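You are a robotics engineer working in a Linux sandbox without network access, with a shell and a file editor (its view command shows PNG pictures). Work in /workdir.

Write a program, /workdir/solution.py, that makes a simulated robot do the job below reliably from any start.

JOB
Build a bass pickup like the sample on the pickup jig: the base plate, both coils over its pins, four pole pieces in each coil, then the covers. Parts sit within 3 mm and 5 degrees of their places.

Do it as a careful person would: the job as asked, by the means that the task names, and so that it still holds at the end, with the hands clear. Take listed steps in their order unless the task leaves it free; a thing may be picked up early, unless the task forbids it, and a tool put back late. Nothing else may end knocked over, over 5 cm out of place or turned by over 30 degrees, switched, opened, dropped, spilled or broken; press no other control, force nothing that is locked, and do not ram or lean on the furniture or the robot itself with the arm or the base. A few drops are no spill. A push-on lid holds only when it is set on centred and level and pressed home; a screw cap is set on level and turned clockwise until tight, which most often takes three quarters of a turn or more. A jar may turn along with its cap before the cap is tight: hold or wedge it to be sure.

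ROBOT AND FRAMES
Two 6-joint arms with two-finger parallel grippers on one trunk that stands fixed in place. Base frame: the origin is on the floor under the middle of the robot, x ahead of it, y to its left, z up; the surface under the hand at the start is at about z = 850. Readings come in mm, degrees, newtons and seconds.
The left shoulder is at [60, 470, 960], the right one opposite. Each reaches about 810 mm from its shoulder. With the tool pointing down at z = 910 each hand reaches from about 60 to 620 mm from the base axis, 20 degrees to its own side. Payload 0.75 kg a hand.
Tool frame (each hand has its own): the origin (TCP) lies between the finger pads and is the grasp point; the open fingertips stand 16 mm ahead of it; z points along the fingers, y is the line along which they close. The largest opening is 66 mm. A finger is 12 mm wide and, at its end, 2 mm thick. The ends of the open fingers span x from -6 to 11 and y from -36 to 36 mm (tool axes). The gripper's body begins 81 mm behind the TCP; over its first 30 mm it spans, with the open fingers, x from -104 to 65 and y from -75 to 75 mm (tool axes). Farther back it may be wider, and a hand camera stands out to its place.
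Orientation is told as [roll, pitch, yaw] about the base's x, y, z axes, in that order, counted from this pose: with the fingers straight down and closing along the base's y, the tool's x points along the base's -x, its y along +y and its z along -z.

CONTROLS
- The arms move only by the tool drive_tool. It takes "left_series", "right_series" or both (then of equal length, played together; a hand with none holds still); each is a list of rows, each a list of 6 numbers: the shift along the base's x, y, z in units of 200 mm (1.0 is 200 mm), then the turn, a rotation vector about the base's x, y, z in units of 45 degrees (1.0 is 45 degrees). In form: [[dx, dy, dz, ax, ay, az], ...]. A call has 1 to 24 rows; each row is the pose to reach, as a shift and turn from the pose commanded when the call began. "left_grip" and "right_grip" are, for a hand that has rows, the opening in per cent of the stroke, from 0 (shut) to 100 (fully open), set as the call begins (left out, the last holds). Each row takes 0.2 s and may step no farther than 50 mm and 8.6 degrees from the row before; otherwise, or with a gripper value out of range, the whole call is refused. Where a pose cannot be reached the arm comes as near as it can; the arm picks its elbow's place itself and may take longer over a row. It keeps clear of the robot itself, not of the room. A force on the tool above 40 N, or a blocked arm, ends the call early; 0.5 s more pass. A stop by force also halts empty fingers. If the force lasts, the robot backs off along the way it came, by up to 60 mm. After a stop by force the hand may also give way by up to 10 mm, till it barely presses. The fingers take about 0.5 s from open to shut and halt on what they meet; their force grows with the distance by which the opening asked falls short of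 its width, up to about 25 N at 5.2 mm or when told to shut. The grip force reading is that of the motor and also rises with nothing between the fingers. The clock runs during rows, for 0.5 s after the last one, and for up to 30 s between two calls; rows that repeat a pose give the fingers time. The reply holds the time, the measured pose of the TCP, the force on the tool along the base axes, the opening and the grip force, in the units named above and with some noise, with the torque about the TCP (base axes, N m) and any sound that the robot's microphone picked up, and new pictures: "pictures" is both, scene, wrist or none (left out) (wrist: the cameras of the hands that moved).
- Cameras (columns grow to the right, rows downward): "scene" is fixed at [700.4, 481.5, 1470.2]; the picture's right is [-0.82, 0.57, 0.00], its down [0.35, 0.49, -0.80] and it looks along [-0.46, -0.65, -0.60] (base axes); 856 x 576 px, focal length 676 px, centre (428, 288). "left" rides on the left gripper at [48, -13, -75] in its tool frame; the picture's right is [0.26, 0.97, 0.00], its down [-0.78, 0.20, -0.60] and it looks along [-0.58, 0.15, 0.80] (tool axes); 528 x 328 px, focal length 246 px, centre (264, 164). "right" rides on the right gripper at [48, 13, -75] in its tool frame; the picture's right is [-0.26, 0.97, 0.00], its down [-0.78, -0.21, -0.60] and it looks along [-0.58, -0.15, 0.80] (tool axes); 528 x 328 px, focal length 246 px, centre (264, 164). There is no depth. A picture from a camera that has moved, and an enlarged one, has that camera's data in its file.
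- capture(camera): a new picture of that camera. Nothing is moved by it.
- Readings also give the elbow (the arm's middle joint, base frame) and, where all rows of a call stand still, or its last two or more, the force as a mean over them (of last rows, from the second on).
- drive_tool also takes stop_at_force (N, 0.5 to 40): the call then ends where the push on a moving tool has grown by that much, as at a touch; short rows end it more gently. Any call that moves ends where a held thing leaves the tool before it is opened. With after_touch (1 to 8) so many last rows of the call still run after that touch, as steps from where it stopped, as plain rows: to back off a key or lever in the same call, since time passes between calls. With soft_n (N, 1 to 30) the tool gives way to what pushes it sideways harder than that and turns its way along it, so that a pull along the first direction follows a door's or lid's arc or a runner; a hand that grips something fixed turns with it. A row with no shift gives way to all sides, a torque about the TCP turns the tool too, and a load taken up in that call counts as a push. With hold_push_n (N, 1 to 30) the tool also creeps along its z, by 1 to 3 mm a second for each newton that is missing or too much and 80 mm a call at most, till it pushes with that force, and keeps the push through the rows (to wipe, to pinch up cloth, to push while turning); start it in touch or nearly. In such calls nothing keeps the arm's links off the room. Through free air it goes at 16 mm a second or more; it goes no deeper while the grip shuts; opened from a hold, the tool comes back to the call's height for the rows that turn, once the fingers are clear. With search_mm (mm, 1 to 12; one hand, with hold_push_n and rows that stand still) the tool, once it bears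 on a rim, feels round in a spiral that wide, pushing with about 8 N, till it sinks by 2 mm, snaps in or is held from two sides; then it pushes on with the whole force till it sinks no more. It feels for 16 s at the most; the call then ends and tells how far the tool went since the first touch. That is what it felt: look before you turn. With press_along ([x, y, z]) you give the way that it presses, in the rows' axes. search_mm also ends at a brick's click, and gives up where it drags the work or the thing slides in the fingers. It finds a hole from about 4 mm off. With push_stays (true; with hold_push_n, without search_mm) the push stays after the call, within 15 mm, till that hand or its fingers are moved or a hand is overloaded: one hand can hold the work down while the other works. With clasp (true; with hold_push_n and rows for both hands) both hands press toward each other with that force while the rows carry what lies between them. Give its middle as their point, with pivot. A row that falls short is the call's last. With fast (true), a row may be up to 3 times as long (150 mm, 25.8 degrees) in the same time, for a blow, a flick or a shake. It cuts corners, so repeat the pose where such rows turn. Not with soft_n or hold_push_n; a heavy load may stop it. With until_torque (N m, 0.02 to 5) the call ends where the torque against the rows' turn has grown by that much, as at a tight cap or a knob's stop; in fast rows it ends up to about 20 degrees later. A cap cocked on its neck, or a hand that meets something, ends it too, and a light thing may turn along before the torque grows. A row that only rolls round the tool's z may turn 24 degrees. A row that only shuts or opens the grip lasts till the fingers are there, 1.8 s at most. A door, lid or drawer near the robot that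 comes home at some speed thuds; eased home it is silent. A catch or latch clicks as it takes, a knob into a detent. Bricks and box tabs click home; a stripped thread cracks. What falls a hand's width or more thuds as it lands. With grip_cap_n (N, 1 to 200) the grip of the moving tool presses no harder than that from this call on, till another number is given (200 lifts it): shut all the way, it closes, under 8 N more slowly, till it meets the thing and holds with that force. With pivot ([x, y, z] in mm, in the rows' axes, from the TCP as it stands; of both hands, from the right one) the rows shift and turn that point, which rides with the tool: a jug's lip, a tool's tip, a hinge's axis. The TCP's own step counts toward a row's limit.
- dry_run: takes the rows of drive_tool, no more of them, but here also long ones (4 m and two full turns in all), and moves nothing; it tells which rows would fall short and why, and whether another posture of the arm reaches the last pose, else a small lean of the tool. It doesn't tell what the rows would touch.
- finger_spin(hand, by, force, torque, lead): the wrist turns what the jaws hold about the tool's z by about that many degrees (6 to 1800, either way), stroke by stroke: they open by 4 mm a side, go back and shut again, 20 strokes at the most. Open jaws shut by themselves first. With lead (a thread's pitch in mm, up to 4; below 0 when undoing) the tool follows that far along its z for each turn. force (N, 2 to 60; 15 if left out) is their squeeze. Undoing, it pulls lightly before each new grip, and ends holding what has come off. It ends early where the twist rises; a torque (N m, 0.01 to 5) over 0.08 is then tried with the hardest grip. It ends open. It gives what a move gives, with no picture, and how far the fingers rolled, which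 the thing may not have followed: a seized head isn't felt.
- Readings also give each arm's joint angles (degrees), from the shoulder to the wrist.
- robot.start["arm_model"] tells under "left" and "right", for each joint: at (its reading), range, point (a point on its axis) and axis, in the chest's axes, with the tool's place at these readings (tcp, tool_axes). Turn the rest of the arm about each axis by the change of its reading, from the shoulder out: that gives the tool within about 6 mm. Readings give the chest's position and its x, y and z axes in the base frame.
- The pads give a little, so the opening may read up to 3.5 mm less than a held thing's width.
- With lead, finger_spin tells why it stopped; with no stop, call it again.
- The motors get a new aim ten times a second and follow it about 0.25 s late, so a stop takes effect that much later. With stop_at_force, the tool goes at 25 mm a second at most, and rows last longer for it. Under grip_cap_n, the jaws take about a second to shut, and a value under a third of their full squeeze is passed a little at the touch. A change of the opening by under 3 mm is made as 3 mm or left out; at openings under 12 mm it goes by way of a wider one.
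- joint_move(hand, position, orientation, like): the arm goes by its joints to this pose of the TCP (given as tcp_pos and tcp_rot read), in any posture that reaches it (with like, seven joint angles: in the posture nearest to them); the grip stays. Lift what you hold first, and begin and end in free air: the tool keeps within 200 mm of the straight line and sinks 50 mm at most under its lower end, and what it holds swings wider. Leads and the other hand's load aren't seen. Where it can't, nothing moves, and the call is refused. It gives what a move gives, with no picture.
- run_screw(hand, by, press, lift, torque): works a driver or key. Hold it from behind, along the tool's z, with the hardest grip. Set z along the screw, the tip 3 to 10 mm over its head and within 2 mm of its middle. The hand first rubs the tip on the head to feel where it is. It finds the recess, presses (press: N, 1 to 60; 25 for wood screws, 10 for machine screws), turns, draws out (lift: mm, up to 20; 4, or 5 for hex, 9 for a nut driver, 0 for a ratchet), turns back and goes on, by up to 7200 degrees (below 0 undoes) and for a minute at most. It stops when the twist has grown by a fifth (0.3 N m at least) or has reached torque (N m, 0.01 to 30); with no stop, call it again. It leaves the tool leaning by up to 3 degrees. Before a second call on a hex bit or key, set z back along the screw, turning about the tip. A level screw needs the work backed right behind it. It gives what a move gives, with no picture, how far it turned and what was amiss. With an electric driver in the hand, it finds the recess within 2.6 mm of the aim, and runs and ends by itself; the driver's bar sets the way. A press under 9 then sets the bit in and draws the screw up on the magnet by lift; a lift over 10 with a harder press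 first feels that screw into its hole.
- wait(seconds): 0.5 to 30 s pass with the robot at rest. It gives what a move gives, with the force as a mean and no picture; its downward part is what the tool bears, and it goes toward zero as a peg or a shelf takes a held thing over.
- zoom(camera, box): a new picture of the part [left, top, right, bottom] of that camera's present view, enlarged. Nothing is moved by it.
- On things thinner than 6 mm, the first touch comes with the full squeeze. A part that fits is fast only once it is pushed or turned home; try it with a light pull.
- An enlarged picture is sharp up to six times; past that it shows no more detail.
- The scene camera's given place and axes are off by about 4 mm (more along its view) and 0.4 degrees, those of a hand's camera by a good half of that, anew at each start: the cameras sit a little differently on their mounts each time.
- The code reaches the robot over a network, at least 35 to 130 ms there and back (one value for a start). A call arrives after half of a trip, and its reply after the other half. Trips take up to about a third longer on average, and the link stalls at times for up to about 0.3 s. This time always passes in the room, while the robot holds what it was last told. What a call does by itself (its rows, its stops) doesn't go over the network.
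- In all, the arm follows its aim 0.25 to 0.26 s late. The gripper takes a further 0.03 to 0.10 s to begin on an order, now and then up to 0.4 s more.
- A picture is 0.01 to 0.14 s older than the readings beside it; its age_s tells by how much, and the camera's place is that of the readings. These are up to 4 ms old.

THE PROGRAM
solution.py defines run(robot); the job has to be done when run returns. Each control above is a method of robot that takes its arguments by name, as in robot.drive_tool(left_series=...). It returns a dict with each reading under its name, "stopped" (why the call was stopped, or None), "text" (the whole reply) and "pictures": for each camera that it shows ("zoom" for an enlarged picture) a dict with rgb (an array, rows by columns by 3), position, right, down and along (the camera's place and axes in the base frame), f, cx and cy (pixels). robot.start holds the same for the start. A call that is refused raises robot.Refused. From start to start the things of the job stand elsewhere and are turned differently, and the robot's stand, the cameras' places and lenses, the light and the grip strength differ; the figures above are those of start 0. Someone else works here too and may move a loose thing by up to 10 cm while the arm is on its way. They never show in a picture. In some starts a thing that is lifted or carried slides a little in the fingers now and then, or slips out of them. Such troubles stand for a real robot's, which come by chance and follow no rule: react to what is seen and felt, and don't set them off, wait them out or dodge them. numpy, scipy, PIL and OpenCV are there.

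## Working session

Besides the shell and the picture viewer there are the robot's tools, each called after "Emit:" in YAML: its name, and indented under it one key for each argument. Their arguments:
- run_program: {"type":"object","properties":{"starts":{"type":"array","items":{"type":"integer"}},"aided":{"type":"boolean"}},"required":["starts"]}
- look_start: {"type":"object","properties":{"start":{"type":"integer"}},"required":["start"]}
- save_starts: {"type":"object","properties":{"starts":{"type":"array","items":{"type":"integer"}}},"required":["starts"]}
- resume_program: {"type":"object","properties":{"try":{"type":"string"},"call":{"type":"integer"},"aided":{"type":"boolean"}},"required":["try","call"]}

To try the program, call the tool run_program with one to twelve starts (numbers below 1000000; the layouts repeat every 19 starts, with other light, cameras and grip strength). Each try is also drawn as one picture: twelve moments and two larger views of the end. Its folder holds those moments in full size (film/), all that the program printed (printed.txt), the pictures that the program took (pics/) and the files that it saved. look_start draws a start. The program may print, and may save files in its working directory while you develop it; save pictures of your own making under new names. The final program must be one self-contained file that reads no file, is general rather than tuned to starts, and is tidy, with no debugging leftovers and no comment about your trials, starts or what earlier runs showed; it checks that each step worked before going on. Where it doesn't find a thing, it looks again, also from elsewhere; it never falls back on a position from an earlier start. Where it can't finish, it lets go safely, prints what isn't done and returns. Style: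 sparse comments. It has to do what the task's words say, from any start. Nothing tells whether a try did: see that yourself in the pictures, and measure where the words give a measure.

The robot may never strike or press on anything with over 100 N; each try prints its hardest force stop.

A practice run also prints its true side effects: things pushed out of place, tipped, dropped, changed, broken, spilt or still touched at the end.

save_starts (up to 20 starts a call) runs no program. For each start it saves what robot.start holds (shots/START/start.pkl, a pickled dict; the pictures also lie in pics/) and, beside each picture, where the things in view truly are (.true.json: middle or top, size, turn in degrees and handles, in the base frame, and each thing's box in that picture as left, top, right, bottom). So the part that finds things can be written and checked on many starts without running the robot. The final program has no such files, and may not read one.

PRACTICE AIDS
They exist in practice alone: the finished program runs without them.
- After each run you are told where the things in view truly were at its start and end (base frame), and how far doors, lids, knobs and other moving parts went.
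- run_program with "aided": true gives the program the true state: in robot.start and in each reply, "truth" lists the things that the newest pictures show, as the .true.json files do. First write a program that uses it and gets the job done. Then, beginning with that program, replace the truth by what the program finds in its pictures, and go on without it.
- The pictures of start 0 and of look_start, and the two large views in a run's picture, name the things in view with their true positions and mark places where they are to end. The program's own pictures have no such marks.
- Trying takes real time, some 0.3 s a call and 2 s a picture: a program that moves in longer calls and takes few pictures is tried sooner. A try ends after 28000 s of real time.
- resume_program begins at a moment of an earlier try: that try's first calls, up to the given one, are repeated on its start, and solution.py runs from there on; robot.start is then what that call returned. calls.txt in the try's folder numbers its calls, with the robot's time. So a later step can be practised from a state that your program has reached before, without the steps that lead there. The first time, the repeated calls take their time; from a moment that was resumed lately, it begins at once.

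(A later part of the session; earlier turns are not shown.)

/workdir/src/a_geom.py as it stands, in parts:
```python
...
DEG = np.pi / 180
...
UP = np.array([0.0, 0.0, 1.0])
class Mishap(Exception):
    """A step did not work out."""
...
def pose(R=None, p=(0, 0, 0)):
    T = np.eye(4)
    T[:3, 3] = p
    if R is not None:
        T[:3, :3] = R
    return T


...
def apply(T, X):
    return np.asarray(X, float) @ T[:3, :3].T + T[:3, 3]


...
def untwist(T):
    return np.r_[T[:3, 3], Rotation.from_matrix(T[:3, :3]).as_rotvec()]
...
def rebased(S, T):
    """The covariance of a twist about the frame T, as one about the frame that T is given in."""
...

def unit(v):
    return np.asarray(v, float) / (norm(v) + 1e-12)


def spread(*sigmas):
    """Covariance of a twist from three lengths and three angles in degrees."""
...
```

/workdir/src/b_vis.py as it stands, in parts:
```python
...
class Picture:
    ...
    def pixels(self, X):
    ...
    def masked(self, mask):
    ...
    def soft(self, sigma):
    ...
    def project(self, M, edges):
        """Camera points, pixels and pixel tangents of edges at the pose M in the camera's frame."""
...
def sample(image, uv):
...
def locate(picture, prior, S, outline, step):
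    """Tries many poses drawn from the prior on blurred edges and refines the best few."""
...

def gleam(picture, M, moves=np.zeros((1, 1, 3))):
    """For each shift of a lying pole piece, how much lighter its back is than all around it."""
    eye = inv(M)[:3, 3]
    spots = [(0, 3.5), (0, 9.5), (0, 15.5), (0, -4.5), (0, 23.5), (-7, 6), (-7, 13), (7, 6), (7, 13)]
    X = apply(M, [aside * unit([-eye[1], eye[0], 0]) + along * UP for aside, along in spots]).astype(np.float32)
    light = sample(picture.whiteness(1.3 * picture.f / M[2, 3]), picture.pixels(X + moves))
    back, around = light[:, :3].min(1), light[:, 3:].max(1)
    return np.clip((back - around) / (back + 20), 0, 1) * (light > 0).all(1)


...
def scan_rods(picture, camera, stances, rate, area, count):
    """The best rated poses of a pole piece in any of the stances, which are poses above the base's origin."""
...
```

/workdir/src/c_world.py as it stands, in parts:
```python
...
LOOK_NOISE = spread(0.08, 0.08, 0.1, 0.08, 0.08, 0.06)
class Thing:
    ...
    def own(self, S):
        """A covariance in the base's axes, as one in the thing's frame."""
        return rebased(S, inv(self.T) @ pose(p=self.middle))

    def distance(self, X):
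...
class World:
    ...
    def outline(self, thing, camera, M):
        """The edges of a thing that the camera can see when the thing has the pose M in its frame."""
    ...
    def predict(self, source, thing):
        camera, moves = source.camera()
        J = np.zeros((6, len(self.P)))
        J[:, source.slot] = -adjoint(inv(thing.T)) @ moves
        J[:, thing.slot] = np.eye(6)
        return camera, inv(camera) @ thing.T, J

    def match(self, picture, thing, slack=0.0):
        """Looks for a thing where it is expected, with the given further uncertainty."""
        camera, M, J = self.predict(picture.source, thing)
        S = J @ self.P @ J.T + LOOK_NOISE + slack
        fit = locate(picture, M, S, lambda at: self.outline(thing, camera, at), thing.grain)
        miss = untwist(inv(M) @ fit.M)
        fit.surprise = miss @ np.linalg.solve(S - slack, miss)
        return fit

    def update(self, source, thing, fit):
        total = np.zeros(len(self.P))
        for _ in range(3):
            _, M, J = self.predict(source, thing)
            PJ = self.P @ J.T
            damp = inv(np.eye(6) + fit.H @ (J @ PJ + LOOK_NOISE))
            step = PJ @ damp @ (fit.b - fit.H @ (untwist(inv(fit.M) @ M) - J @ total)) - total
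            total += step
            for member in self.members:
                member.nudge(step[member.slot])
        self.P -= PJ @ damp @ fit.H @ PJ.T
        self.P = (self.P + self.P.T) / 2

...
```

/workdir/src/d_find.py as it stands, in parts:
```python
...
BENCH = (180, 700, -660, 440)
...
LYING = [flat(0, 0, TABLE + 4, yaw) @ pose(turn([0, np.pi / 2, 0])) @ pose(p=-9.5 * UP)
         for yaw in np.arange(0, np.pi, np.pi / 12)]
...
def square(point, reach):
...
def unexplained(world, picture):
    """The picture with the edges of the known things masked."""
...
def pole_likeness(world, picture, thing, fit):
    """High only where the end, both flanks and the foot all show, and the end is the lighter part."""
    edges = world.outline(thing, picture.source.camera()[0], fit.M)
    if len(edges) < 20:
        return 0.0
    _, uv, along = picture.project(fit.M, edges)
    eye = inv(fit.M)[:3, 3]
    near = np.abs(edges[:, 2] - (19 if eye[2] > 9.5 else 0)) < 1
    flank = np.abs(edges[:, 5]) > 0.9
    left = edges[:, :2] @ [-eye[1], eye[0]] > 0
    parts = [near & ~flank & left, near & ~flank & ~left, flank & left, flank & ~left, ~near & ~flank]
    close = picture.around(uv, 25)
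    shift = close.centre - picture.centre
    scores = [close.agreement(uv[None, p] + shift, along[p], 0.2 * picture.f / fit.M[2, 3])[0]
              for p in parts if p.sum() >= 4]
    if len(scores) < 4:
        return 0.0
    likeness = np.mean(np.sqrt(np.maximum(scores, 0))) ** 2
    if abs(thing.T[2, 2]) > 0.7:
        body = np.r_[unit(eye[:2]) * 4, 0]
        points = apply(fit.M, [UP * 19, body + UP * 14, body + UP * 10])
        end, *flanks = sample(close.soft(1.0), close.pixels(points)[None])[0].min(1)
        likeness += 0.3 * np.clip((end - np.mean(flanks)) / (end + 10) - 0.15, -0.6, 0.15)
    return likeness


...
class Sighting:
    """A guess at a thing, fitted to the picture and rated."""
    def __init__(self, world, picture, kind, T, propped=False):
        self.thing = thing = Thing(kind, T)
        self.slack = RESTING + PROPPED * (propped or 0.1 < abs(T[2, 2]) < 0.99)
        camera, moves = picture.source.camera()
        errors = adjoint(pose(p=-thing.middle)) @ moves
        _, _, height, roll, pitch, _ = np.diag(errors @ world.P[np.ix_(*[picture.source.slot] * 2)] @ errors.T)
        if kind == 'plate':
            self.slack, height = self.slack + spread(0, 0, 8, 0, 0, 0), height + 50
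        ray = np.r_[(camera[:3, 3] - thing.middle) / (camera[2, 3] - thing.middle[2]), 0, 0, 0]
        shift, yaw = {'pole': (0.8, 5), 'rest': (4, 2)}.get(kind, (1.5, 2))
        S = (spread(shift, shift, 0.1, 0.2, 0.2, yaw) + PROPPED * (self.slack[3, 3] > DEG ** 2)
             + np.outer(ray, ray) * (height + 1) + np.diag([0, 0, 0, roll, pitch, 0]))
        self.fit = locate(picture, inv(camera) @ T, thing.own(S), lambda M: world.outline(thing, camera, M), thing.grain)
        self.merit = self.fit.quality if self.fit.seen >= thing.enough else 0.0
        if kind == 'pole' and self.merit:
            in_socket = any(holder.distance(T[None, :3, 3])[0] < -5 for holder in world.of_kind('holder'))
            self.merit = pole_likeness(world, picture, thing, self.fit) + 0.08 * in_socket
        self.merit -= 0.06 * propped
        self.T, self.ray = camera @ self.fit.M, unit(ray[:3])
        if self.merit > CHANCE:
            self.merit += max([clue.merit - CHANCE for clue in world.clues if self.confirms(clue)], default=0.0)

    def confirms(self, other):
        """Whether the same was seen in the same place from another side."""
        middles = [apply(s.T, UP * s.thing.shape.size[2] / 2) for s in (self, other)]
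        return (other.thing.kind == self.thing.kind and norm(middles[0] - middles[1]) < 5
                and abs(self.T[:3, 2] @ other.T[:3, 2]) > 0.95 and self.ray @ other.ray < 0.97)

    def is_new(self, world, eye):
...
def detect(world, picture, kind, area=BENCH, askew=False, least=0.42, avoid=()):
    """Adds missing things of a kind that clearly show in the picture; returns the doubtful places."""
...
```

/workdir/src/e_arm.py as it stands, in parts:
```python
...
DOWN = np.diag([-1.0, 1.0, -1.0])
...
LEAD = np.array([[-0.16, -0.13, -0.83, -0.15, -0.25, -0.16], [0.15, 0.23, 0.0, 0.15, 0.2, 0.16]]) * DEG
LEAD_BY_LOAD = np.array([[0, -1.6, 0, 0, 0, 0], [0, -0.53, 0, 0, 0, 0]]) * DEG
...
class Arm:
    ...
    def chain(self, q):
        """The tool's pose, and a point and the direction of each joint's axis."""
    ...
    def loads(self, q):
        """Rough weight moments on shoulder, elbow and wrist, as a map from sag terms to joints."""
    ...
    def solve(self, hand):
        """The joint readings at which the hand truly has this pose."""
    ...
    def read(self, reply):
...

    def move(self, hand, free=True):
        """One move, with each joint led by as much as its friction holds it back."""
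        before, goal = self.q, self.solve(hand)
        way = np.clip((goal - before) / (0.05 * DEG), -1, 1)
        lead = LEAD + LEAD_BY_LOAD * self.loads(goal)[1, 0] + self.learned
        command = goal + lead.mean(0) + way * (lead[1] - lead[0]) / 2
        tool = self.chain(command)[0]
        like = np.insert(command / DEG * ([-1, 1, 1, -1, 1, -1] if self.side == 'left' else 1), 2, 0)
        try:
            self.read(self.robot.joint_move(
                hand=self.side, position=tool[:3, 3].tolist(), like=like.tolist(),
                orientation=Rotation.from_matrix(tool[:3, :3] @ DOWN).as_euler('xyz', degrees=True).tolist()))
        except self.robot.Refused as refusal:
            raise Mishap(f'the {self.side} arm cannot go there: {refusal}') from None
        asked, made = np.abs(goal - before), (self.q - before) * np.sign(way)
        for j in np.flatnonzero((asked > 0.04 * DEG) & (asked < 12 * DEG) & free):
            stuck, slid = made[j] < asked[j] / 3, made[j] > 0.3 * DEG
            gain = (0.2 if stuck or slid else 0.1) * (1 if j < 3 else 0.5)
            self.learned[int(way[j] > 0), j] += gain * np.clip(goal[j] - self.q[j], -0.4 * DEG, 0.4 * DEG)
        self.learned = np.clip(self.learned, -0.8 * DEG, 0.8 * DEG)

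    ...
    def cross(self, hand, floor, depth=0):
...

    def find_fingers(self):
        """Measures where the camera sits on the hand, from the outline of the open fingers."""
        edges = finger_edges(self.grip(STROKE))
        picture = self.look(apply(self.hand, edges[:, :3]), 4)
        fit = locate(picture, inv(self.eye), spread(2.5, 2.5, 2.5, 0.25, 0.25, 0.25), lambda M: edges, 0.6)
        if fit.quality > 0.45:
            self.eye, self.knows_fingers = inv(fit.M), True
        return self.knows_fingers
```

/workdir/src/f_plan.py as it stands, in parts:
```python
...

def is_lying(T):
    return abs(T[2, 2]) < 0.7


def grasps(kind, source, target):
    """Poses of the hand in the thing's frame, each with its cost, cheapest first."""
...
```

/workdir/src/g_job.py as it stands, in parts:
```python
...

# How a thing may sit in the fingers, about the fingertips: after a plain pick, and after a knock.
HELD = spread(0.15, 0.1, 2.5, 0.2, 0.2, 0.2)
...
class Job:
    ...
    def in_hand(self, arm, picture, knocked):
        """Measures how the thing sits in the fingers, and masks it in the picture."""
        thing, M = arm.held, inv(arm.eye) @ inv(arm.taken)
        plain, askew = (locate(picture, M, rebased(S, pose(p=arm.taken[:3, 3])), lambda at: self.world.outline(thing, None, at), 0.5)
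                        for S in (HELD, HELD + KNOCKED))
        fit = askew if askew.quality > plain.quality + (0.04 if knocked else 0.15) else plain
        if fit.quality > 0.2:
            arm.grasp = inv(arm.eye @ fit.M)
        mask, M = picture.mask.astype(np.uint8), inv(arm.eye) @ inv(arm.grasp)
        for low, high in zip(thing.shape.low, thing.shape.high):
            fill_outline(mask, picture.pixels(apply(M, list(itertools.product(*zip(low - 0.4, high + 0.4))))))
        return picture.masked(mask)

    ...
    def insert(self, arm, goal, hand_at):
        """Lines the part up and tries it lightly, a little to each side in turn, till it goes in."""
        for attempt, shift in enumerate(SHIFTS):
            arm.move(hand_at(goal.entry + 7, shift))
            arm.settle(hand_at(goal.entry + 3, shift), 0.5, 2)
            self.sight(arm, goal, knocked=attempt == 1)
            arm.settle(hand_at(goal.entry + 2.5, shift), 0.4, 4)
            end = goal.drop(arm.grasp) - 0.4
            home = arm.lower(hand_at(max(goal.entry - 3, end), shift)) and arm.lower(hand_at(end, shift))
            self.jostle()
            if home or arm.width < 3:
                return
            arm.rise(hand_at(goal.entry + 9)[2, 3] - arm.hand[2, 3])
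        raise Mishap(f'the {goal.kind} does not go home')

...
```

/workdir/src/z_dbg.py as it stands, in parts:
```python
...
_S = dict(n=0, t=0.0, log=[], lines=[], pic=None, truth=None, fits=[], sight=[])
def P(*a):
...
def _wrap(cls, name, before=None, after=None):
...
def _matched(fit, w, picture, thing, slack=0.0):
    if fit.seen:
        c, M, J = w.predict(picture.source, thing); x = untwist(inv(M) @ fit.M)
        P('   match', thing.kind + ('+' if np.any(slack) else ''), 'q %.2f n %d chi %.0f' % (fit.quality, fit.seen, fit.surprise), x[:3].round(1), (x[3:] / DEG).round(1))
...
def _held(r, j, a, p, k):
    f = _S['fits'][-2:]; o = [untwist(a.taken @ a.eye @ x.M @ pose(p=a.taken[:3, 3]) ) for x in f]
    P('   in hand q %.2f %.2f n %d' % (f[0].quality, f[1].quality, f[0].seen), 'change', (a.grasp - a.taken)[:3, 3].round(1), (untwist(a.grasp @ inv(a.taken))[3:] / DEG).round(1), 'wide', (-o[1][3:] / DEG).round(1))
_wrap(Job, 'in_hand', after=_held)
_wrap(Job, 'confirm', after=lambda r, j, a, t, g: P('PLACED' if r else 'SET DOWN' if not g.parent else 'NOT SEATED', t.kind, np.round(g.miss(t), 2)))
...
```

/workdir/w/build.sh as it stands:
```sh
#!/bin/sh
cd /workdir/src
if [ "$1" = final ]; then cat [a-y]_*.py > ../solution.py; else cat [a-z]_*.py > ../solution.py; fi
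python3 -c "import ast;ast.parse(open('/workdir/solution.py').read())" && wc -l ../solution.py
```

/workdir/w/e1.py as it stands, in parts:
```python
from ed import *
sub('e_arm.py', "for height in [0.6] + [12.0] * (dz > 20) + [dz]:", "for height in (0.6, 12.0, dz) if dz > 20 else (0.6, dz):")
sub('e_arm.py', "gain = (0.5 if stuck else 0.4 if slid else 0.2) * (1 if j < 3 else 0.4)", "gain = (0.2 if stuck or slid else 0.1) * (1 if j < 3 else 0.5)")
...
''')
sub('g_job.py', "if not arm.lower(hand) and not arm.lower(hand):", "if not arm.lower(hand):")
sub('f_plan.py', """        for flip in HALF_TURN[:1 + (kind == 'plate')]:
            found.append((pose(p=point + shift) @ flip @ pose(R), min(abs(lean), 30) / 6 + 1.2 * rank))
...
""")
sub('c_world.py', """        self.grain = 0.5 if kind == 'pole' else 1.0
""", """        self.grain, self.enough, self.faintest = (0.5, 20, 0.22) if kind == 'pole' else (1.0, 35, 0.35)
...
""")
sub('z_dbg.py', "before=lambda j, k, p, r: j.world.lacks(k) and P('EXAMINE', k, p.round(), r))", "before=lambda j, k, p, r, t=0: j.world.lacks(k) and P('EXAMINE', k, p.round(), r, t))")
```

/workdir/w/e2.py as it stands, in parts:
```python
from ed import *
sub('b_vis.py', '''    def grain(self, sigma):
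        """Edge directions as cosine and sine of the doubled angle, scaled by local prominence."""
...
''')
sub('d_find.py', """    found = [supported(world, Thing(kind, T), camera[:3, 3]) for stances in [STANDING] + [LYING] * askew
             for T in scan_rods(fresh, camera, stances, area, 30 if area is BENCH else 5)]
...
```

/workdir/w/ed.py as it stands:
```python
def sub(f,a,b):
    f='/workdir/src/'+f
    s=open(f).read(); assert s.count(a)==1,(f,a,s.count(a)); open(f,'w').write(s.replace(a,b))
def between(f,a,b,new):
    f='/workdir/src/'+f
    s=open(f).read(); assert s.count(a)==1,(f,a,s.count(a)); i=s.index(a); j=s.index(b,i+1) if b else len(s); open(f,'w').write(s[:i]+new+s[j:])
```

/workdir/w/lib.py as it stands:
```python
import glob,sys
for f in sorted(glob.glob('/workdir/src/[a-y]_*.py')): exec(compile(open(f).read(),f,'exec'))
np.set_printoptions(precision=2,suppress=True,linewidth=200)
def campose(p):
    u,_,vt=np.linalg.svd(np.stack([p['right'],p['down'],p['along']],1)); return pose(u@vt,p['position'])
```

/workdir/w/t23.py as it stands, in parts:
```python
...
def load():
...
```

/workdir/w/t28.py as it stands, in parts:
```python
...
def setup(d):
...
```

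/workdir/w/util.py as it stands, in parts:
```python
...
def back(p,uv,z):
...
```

```bash
cd /workdir/w; cat > t29.py <<'EOF'
from t28 import *
ims=[]
for d in pickle.load(open('det_012_start4.pkl','rb')):
    if d['n'] not in (45,67,70,94,122,764,773,831): continue
    w,p=setup(d); fresh=unexplained(w,p)
    true=np.array([437,22] if d['n']<756 else [417,53])
    T=scan_rods(fresh,d['T'],LYING,gleam,square(true,8),1)[0]; s=Sighting(w,fresh,'pole',T)
    _,uv,_=p.project(s.fit.M,w.outline(s.thing,d['T'],s.fit.M)); c=uv.mean(0); r=16*p.f/s.fit.M[2,3]; k=190/r
    A=np.array([[k,0,190-k*c[0]],[0,k,190-k*c[1]]]); im=cv2.warpAffine(p.rgb[:,:,::-1],A,(380,380),flags=cv2.INTER_CUBIC)
    for u in uv: cv2.circle(im,tuple(np.int32(A@[*u,1]).tolist()),1,(0,255,0),-1)
    ims.append(im)
cv2.imwrite('m.png',np.vstack([np.hstack(ims[:4]),np.hstack(ims[4:])]))
EOF
python3 t29.py
```

```text
(no output)
```

View /workdir/w/m.png

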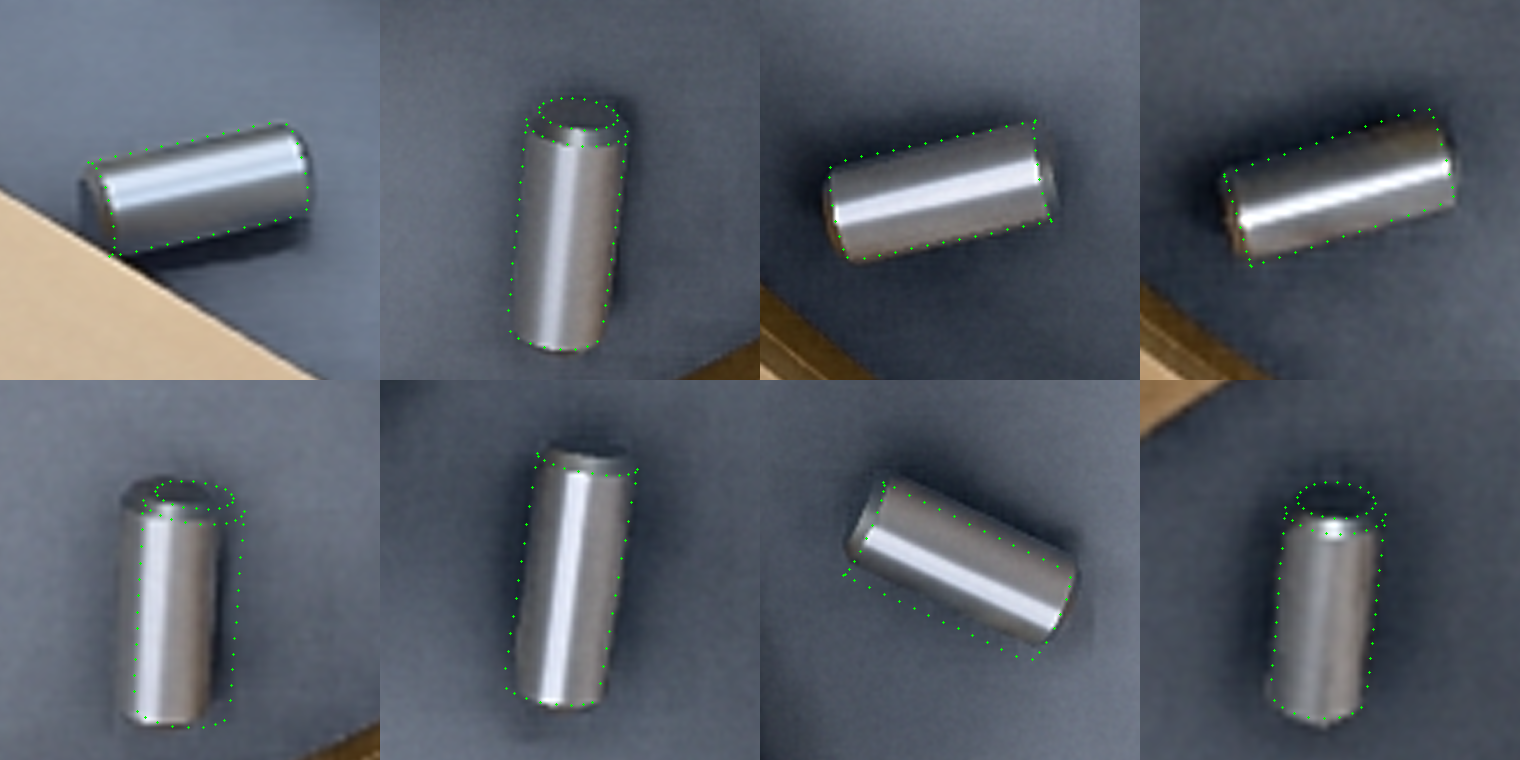

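```bash
cd /workdir; f(){ awk -F'[][ ]' -v a=$2 -v b=$3 '$2>=a && $2<=b' runs/012_start$1/trace.txt | grep -v 'match \(jig\|plate\|cover\)' | sed 's/   */ /g' | cut -c1-120; echo; }; f 9 566 602; f 0 134 148;  f 6 488 495; f 4 410 415
```

```text
[566 553s] move r [405.7 -15.8 899.8] miss [ 1. -0.3 -0. ] off 1.2 F [0.0, -0.5, 2.0] w 29.5
[567 554s] move r [405.7 -15.8 895.8] miss [ 0.6 -1. 0.3] off 1.2 F [0.0, -0.8, 1.4] w 29.5
[568 555s] move r [405.7 -15.8 895.8] miss [ 1.5 1.3 -0. ] off 2.1 F [1.9, 1.7, 2.1] w 29.5
[570 556s] in hand q 0.67 0.67 n 129 change [-0.1 0.1 -0.4] [-0.1 0.1 0.2] wide [-0.3 0.2 0.2]
[571 557s] move r [405.7 -15.8 895.3] miss [-0.3 0.4 -0.5] off 0.6 F [6.0, 9.2, -0.5] w 29.5
[572 557s] move r [405.7 -15.8 895.3] miss [-0.8 -0.1 -0.1] off 0.8 F [5.6, 6.5, -1.7] w 29.5
[573 558s] move r [405.7 -15.8 895.3] miss [ 0.9 -1.1 0.1] off 1.5 F [-5.1, -6.1, -0.9] w 29.5
[574 559s] move r [405.7 -15.8 895.3] miss [ 0.6 -0.7 -0.1] off 0.9 F [-0.8, -0.9, -1.0] w 29.5
[575 560s] move r [405.7 -15.8 889.8] miss [1.3 0.3 3. ] off 1.4 F [1.9, 0.6, 8.8] w 29.5
[576 560s] move r [405.7 -15.8 889.8] miss [1.2 0.4 3. ] off 1.4 F [0.2, -1.3, 7.2] w 29.5
[576 560s] BLOCKED [1.4 3. ] 7.2
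[577 561s] move r [406.9 -15.4 893.4] miss [-0.9 -0.5 -0.1] off 1.1 F [-1.9, 0.6, -2.6] w 29.5
[578 562s] move r [406.9 -15.4 901.8] miss [-1.3 -0.9 -1. ] off 1.7 F [0.3, 1.7, -3.4] w 29.5
[579 563s] move r [405.7 -15.8 899.8] miss [ 0.9 -0.3 2.4] off 0.9 F [-2.4, -2.9, 0.4] w 29.5
[580 564s] move r [405.7 -15.8 895.8] miss [0.6 0.2 1.7] off 0.8 F [0.0, 0.7, 1.7] w 29.5
[581 564s] move r [405.7 -15.8 895.8] miss [0.5 0.2 0.4] off 0.7 F [0.2, 0.1, 0.4] w 29.5
[583 566s] in hand q 0.66 0.67 n 129 change [-0.2 0.1 -0.5] [-0.1 0.2 0.2] wide [-0.1 0.6 0.2]
[583 566s] match coil q 0.60 n 16 chi 0 [-0. -0.2 -0. ] [ 0. 0. -0.]
[584 566s] move r [405.7 -15.8 895.2] miss [-0.5 -0.6 -1.1] off 0.8 F [0.4, 0.4, -2.6] w 29.5
[585 567s] move r [405.7 -15.8 895.2] miss [0.7 0.7 0.7] off 1.0 F [3.5, 3.0, -2.0] w 29.5
[586 568s] move r [405.7 -15.8 895.2] miss [-0.2 -0.9 -0.2] off 1.0 F [5.1, 6.2, 0.1] w 29.5
[587 569s] move r [405.7 -15.8 895.2] miss [1. 0. 0.] off 1.1 F [0.9, 1.0, 0.4] w 29.5
[588 570s] move r [405.7 -15.8 889.7] miss [0.9 0.8 3.2] off 1.3 F [1.6, 1.3, 8.6] w 29.5
[589 570s] move r [405.7 -15.8 889.7] miss [1. 0.9 3.2] off 1.5 F [3.1, 2.5, 10.7] w 29.5
[589 570s] BLOCKED [1.5 3.2] 10.7
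[590 571s] move r [406.7 -14.9 893.5] miss [-0.7 -0.6 -0.3] off 1.0 F [-1.1, -0.4, -2.2] w 29.5
[591 572s] move r [406.7 -14.9 901.7] miss [-1.1 0. -0.7] off 1.2 F [1.6, 1.5, -3.5] w 29.5
[592 573s] move r [405.7 -16.7 899.7] miss [-0.5 -0.3 0.1] off 0.6 F [-0.6, -0.3, 0.2] w 29.5
[593 574s] move r [405.7 -16.7 895.7] miss [-0.1 -0.4 -1.1] off 0.5 F [0.9, 1.7, 2.0] w 29.5
[595 574s] in hand q 0.65 0.67 n 129 change [-0.2 0. -0.5] [-0. 0.2 0.2] wide [-0. 0.8 0.2]
[595 574s] match coil q 0.59 n 15 chi 0 [-0. -0.1 -0. ] [ 0. -0. -0.]
[596 576s] move r [405.7 -16.7 895.2] miss [-0.9 -0.6 -0.6] off 1.3 F [-4.3, -5.4, -1.2] w 29.5
[597 576s] move r [405.7 -16.7 895.2] miss [0.3 0.9 1.8] off 1.0 F [-2.7, -2.3, -1.8] w 29.5
[598 577s] move r [405.7 -16.7 895.2] miss [0.8 0.6 1.1] off 1.1 F [-0.7, 0.0, 1.9] w 29.5
[599 578s] move r [405.7 -16.7 895.2] miss [-0.3 -0.3 -1.2] off 0.5 F [4.2, 3.6, -1.0] w 29.5
[600 579s] move r [405.7 -16.7 889.7] miss [0.3 0.1 0.6] off 0.3 F [-0.5, 1.0, 2.2] w 29.5
[601 580s] move r [405.7 -16.7 878.3] miss [0.3 0.7 1.6] off 0.8 F [0.8, 1.1, 1.1] w 29.5
[602 580s] move r [406. -16. 879.7] miss [-0.2 -0.3 -0.8] off 0.4 F [-2.2, -2.7, -0.3] w 29.5

[134 142s] in hand q 0.60 0.60 n 127 change [-0. -0. 0.1] [-0. -0. 0.1] wide [-0.1 -0.1 0.1]
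[134 142s] match coil q 0.63 n 82 chi 1 [-0. 0.1 -0.1] [-0. 0. 0.]
[135 143s] move r [ 369.2 -277.6 886.3] miss [0.4 0.3 0.1] off 0.5 F [-0.2, 0.3, -3.3] w 23.5
[136 144s] move r [ 369.2 -277.6 886.3] miss [0.2 0.6 0.5] off 0.7 F [4.5, 3.2, -0.7] w 23.5
[137 145s] move r [ 369.2 -277.6 886.3] miss [ 0.2 -0.4 -0.2] off 0.5 F [-3.8, -1.8, -0.5] w 23.5
[138 146s] move r [ 369.2 -277.6 886.3] miss [0.4 0.5 1. ] off 0.7 F [-3.9, -1.5, -0.9] w 23.5
[139 146s] move r [ 369.2 -277.6 880.8] miss [1. 0.3 3.2] off 1.1 F [-0.1, -1.1, 14.0] w 23.5
[140 147s] move r [ 369.2 -277.6 880.8] miss [1.1 0.3 3.2] off 1.2 F [-1.3, -0.7, 13.7] w 23.5
[140 147s] BLOCKED [1.2 3.2] 13.7
[141 148s] move r [ 370.3 -277.3 884.5] miss [ 0.5 -0. 1. ] off 0.5 F [1.8, 1.4, -4.3] w 23.5
[142 149s] move r [ 370.3 -277.3 892.8] miss [0. 0.3 0.1] off 0.3 F [-0.2, 0.9, -3.3] w 23.5
[143 150s] move r [ 369.2 -277.6 890.8] miss [-0. -0.3 1.1] off 0.3 F [-0.6, 0.4, 0.2] w 23.5
[144 151s] move r [ 369.2 -277.6 886.8] miss [ 0.1 -0. -0. ] off 0.1 F [0.8, 0.2, 2.0] w 23.5
[146 152s] in hand q 0.60 0.60 n 127 change [-0. -0. 0.2] [-0. -0.1 0. ] wide [-0.2 -0.3 0.1]
[146 152s] match coil q 0.61 n 82 chi 0 [-0. 0.1 -0. ] [-0. 0. 0.]
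[147 153s] move r [ 369.2 -277.6 880.9] miss [-0.4 -0.2 -0.6] off 0.5 F [-0.2, 0.1, 1.1] w 23.5
[148 154s] move r [ 369.2 -277.6 877.5] miss [-0.1 0. 0.3] off 0.1 F [-0.1, -0.4, 5.8] w 23.5

[488 528s] in hand q 0.61 0.60 n 26 change [-0. -0. -0.3] [0. 0. 0.] wide [0.2 0.2 0. ]
[488 528s] match coil q 0.58 n 62 chi 1 [0.1 0. 0.2] [ 0. -0. 0.1]
[489 529s] move r [452.1 -51.2 896.9] miss [0.9 1.7 1.9] off 2.0 F [-1.1, -0.1, -3.8] w 6.4
[490 530s] move r [452.1 -51.2 896.9] miss [-1.6 -1.6 -2.3] off 2.3 F [2.1, 1.7, -1.1] w 6.4
[491 530s] move r [452.1 -51.2 896.9] miss [ 0.4 0.4 -0.2] off 0.6 F [-4.4, -4.0, -0.3] w 6.4
[492 531s] move r [452.1 -51.2 896.9] miss [-0.3 0.4 0.1] off 0.5 F [-1.5, -0.9, -1.5] w 6.4
[493 532s] move r [452.1 -51.2 891.4] miss [1.3 1. 3.4] off 1.7 F [2.8, 2.3, 10.3] w 6.4
[494 533s] move r [452.1 -51.2 891.4] miss [0.8 0.7 3.6] off 1.2 F [-5.1, -4.1, 3.1] w 6.4
[494 533s] BLOCKED [1.2 3.6] 3.1
[495 534s] move r [452.8 -50.4 895.6] miss [ 0. -0.4 -0. ] off 0.4 F [1.8, 2.2, -3.2] w 6.4

[410 519s] move r [ 401.8 -166.2 900.7] miss [ 0.4 -0.2 -0.1] off 0.5 F [5.6, 4.7, -1.1] w 6.5
[411 520s] move r [ 401.8 -166.2 900.7] miss [-0. -0. -0.4] off 0.1 F [5.9, 5.1, -0.9] w 6.5
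[412 521s] move r [ 401.8 -166.2 895.2] miss [-0.6 0.9 1.4] off 1.1 F [-0.9, -1.4, 5.3] w 6.5
[413 522s] move r [ 401.8 -166.2 895.2] miss [-0.6 1. 1.4] off 1.2 F [-4.4, -3.3, 3.2] w 6.5
[414 522s] move r [ 401.8 -166.2 889.8] miss [0.4 1.4 6.5] off 1.6 F [-3.0, -1.4, 15.4] w 6.5
[415 523s] move r [ 401.8 -166.2 889.8] miss [0.9 1.7 6.5] off 2.0 F [-1.4, -0.5, 15.2] w 6.5
[415 523s] BLOCKED [2. 6.5] 15.2
```

```bash
cd /workdir/w; cat > e3.py <<'EOF'
from ed import *
# lying poles
sub('f_plan.py', '''def is_lying(T):
    return abs(T[2, 2]) < 0.7


''', '')
sub('a_geom.py', '''def unit(v):''', '''def is_lying(T):
    return abs(T[2, 2]) < 0.7


def unit(v):''')
sub('c_world.py', '''    def match(self, picture, thing, slack=0.0):
''', '''    def fit(self, picture, thing, M, S):
        camera = picture.source.camera()[0]
        fit = locate(picture, M, S, lambda at: self.outline(thing, camera, at), thing.grain)
        if thing.kind == 'pole' and is_lying(thing.T) and fit.seen:
            across = unit(np.cross(fit.M[:3, 2], fit.M[:3, 3]))
            fit.quality += 0.5 * gleam(picture, fit.M, np.outer((-2.5, -1.2, 0, 1.2, 2.5), across)[:, None]).max()
        return fit

    def match(self, picture, thing, slack=0.0):
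''')
sub('c_world.py', '''        camera, M, J = self.predict(picture.source, thing)
        S = J @ self.P @ J.T + LOOK_NOISE + slack
        fit = locate(picture, M, S, lambda at: self.outline(thing, camera, at), thing.grain)
''', '''        M, J = self.predict(picture.source, thing)
        S = J @ self.P @ J.T + LOOK_NOISE + slack
        fit = self.fit(picture, thing, M, S)
''')
sub('c_world.py', "return camera, inv(camera) @ thing.T, J", "return inv(camera) @ thing.T, J")
sub('c_world.py', "_, M, J = self.predict(source, thing)", "M, J = self.predict(source, thing)")
sub('z_dbg.py', "c, M, J = w.predict", "M, J = w.predict")
sub('b_vis.py', "def gleam(picture, M, moves=np.zeros((1, 1, 3))):", "def gleam(picture, M, moves):")
sub('d_find.py', "self.fit = locate(picture, inv(camera) @ T, thing.own(S), lambda M: world.outline(thing, camera, M), thing.grain)",
  "self.fit = world.fit(picture, thing, inv(camera) @ T, thing.own(S) + LOOK_NOISE / 10)")
sub('d_find.py', """        if kind == 'pole' and self.merit:
""", """        if kind == 'pole' and is_lying(T):
            self.merit -= 0.06
        elif kind == 'pole' and self.merit:
""")
sub('d_find.py', """    if abs(thing.T[2, 2]) > 0.7:
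        body = np.r_[unit(eye[:2]) * 4, 0]
        points = apply(fit.M, [UP * 19, body + UP * 14, body + UP * 10])
        end, *flanks = sample(close.soft(1.0), close.pixels(points)[None])[0].min(1)
        likeness += 0.3 * np.clip((end - np.mean(flanks)) / (end + 10) - 0.15, -0.6, 0.15)
    return likeness
""", """    body = np.r_[unit(eye[:2]) * 4, 0]
    points = apply(fit.M, [UP * 19, body + UP * 14, body + UP * 10])
    end, *flanks = sample(close.soft(1.0), close.pixels(points)[None])[0].min(1)
    return likeness + 0.3 * np.clip((end - np.mean(flanks)) / (end + 10) - 0.15, -0.6, 0.15)
""")
sub('d_find.py', "near = np.abs(edges[:, 2] - (19 if eye[2] > 9.5 else 0)) < 1", "near = edges[:, 2] > 18")
sub('d_find.py', "norm(middles[0] - middles[1]) < 5", "norm(middles[0] - middles[1]) < 6")
# no spin
sub('c_world.py', '''        """A covariance in the base's axes, as one in the thing's frame."""
        return rebased(S, inv(self.T) @ pose(p=self.middle))
''', '''        """A covariance in the base's axes, as one in the thing's frame; a pole piece has no spin."""
        free = np.diag([1, 1, 1, 1, 1, self.kind != 'pole'])
        return free @ rebased(S, inv(self.T) @ pose(p=self.middle)) @ free
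''')
# refused moves
between('e_arm.py', "    def move(self, hand, free=True):", "        asked, made =", '''    def drive(self, q, splits=2):
        """Commands the joints; a refused move is tried again in two halves."""
        tool = self.chain(q)[0]
        like = np.insert(q / DEG * ([-1, 1, 1, -1, 1, -1] if self.side == 'left' else 1), 2, 0)
        try:
            self.read(self.robot.joint_move(
                hand=self.side, position=tool[:3, 3].tolist(), like=like.tolist(),
                orientation=Rotation.from_matrix(tool[:3, :3] @ DOWN).as_euler('xyz', degrees=True).tolist()))
        except self.robot.Refused as refusal:
            if not splits:
                raise Mishap(f'the {self.side} arm cannot go there: {refusal}') from None
            self.drive((self.q + q) / 2, splits - 1)
            self.drive(q, splits - 1)

    def move(self, hand, free=True):
        """One move, with each joint led by as much as its friction holds it back."""
        before, goal = self.q, self.solve(hand)
        way = np.clip((goal - before) / (0.05 * DEG), -1, 1)
        lead = LEAD + LEAD_BY_LOAD * self.loads(goal)[1, 0] + self.learned
        self.drive(goal + lead.mean(0) + way * (lead[1] - lead[0]) / 2)
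''')
# in hand
sub('e_arm.py', '''    def find_fingers(self):''', '''    def fingers_hide(self, X):
        """Which of the points in the camera's frame lie behind a finger."""
        x, y, z = np.moveaxis(apply(self.eye, X[:, None] * np.linspace(0.5, 1, 30)[:, None]), 2, 0)
        depth = np.abs(y) - self.width / 2
        return ((z < 0.5) & (x > -5.5 + 0.341 * z) & (x < 5.5 - 0.194 * z)
                & (depth > -0.3 - 0.09 * z) & (depth < 2 - 0.442 * z)).any(1)

    def find_fingers(self):''')
between('g_job.py', "# How a thing may sit", "MOVED =", '''# How a thing may sit in the fingers, about the fingertips: as it was picked, after a slide and after a knock.
HELD = spread(0.6, 0.1, 0.5, 0.2, 0.3, 0.2)
SLID = HELD + spread(0.8, 0, 3, 0, 0, 0)
KNOCKED = SLID + spread(0, 0, 0, 2, 7, 0)
''')
between('g_job.py', "        thing, M = arm.held, inv(arm.eye) @ inv(arm.taken)", "        mask, M =", '''        thing, bare = arm.held, picture.masked(np.zeros(picture.mask.shape))

        def outline(at):
            edges = self.world.outline(thing, None, at)
            return edges[~arm.fingers_hide(apply(at, edges[:, :3]))]

        fits = [locate(bare, inv(arm.taken @ arm.eye), rebased(S, pose(p=arm.taken[:3, 3])), outline, 0.5)
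                for S in (HELD, SLID, KNOCKED)]
        handicaps = 0, 0.02, 0.03 if thing.kind != 'pole' else 0.06 if knocked else 0.15
        fit = fits[np.argmax([fit.quality - handicap for fit, handicap in zip(fits, handicaps)])]
        if fit.quality > 0.27:
            arm.grasp = inv(arm.eye @ fit.M)
''')
sub('g_job.py', "knocked=attempt == 1", "knocked=attempt % 2 == 1")
between('z_dbg.py', "    f = _S['fits'][-2:]", "_wrap(Job, 'in_hand'", '''    f = _S['fits'][-3:]; o = [untwist(a.taken @ a.eye @ x.M @ pose(p=a.taken[:3, 3]) ) for x in f]
    P('   in hand q %.2f %.2f %.2f n %d' % (f[0].quality, f[1].quality, f[2].quality, f[0].seen), 'change', (a.grasp - a.taken)[:3, 3].round(1), (untwist(a.grasp @ inv(a.taken))[3:] / DEG).round(1), 'wide', (-o[2][3:] / DEG).round(1))
''')
EOF
python3 e3.py && ./build.sh && cat > t30.py <<'EOF'
from t28 import *
import copy
SS=[]; f0=Sighting.__init__
def f1(s,*a,**k): f0(s,*a,**k); SS.append(s)
Sighting.__init__=f1
false=[]
for run in ('012_start4','012_start8'):
  for d in pickle.load(open(f'det_{run}.pkl','rb')):
    w,p=setup(d); t0=time.time(); SS.clear()
    h=detect(w,p,'pole',BENCH if d['scene'] else d['area'],askew=True,least=np.inf)
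    true=np.array([[437,22] if d['n']<756 else [417,53]] if run[-1]=='4' else [[501,107],[541,107],[540,149]])
    o=[]
    for s in sorted(SS,key=lambda s:-s.merit):
        m=s.thing.middle; t=np.arccos(min(1,abs(s.T[2,2])))/DEG
        if norm(m[:2]-true,axis=1).min()<12: o.append('(%d,%d t%d) %.2f'%(*m[:2],t,s.merit))
        elif s.is_new(w,d['T'][:3,3]): false.append((s.merit,*m,t,d['n'],d['scene']))
    if o: print(d['n'],'scene' if d['scene'] else '','%.1fs'%(time.time()-t0),*o[:3])
false=np.array(false); false=false[np.argsort(-false[:,0])]; print(false[false[:,6]==0][:8]); print(false[false[:,6]==1][:8])
EOF
export OMP_NUM_THREADS=1 OPENBLAS_NUM_THREADS=1; python3 t30.py
```

```text
1694 ../solution.py
45 scene 27.9s (437,24 t89) 0.40
67  1.1s (439,24 t89) 0.44 (439,24 t89) 0.39 (439,25 t10) 0.14
70  1.1s (441,23 t89) 0.63 (441,23 t87) 0.59
73  0.9s (439,22 t89) 0.52 (439,22 t86) 0.48 (445,15 t89) 0.00
87 scene 27.3s (437,23 t89) 0.40
94  4.1s (438,23 t89) 0.48 (438,23 t89) 0.42
122  4.9s (439,22 t86) 0.36 (439,22 t89) 0.36 (433,24 t0) 0.02
678 scene 25.9s (435,23 t89) 0.38
682  0.9s (438,23 t89) 0.41 (438,23 t79) 0.40 (430,30 t9) 0.22
753  4.6s (439,24 t89) 0.45 (439,24 t88) 0.40
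764  4.2s (415,51 t89) 0.44 (415,51 t88) 0.37 (411,58 t0) 0.26
767  0.8s (417,50 t79) 0.37 (417,50 t89) 0.34 (412,57 t0) 0.23
770  0.8s (417,51 t89) 0.61 (417,51 t88) 0.56 (416,62 t0) -0.01
773  0.8s (415,50 t87) 0.46 (415,50 t89) 0.33
823  4.4s (415,52 t86) 0.39 (415,52 t89) 0.39 (410,53 t0) 0.10
831  0.8s (416,53 t89) 0.41 (416,53 t82) 0.38 (414,52 t9) 0.29
45  2.1s (501,106 t0) 0.39 (504,106 t4) 0.34 (500,103 t15) 0.34
48  1.9s (504,104 t24) 0.10 (500,109 t0) 0.10 (504,104 t24) 0.04
51  2.2s (541,106 t0) 0.41 (541,106 t0) 0.34 (544,107 t4) 0.33
54  2.2s (539,149 t24) 0.34 (540,149 t23) 0.31 (539,149 t24) 0.28
57  2.1s (540,149 t25) 0.33 (537,148 t27) 0.30 (537,146 t25) 0.30
[[   0.31  508.7     8.7   868.01   38.67  139.      0.  ]
 [   0.3   369.   -102.    859.5    21.57   97.      0.  ]
 [   0.27  513.82   87.4   868.05   28.53  139.      0.  ]
 [   0.26  645.   -263.    859.5     0.13   48.      0.  ]
 [   0.25  508.7     8.7   868.01   38.67  139.      0.  ]
 [   0.25  369.81 -293.41  867.     90.    723.      0.  ]
 [   0.25  468.29   11.74  868.04   33.52  764.      0.  ]
 [   0.25  663.   -271.    859.5     0.05   54.      0.  ]]
[[   0.27  685.   -454.    854.     89.98   45.      1.  ]
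 [   0.24  692.   -469.    854.     89.99   87.      1.  ]
 [   0.24  687.   -303.    859.5     0.01   87.      1.  ]
 [   0.24  685.   -303.    859.5     0.    678.      1.  ]
 [   0.24  684.   -456.    854.     89.99  678.      1.  ]
 [   0.24  686.   -302.    859.5     0.01   45.      1.  ]
 [   0.23  664.   -264.    859.5     0.     45.      1.  ]
 [   0.23  693.   -480.    854.     89.98  678.      1.  ]]
```

```bash
cd /workdir/w; python3 - <<'EOF'
from ed import *
sub('d_find.py', "self.merit -= 0.06 * propped", "self.merit -= 0.1 * propped")
EOF
./build.sh; cat > sum.sh <<'EOF'
#!/bin/sh
# usage: sum.sh RUN
cd /workdir
for d in runs/$1_start*; do echo "== $d $(grep -E 'cpu' $d/trace.txt)"; grep -E 'MISHAP|BLOCKED|PRESS|NOT |REFUSED|STOPPED|SOUND|SEARCH|Traceback' $d/trace.txt | awk '/BLOCKED/ {split($0,a,"BLOCKED"); gsub(/[][]/," ",a[2]); split(a[2],b," "); if (b[2]<2.6) next} {print}' | sed 's/   */ /g; s/ [0-9]*s\]/]/' | cut -c1-70 | tr '\n' ' '; echo; done
EOF
chmod +x sum.sh
```

```text
1694 ../solution.py
```

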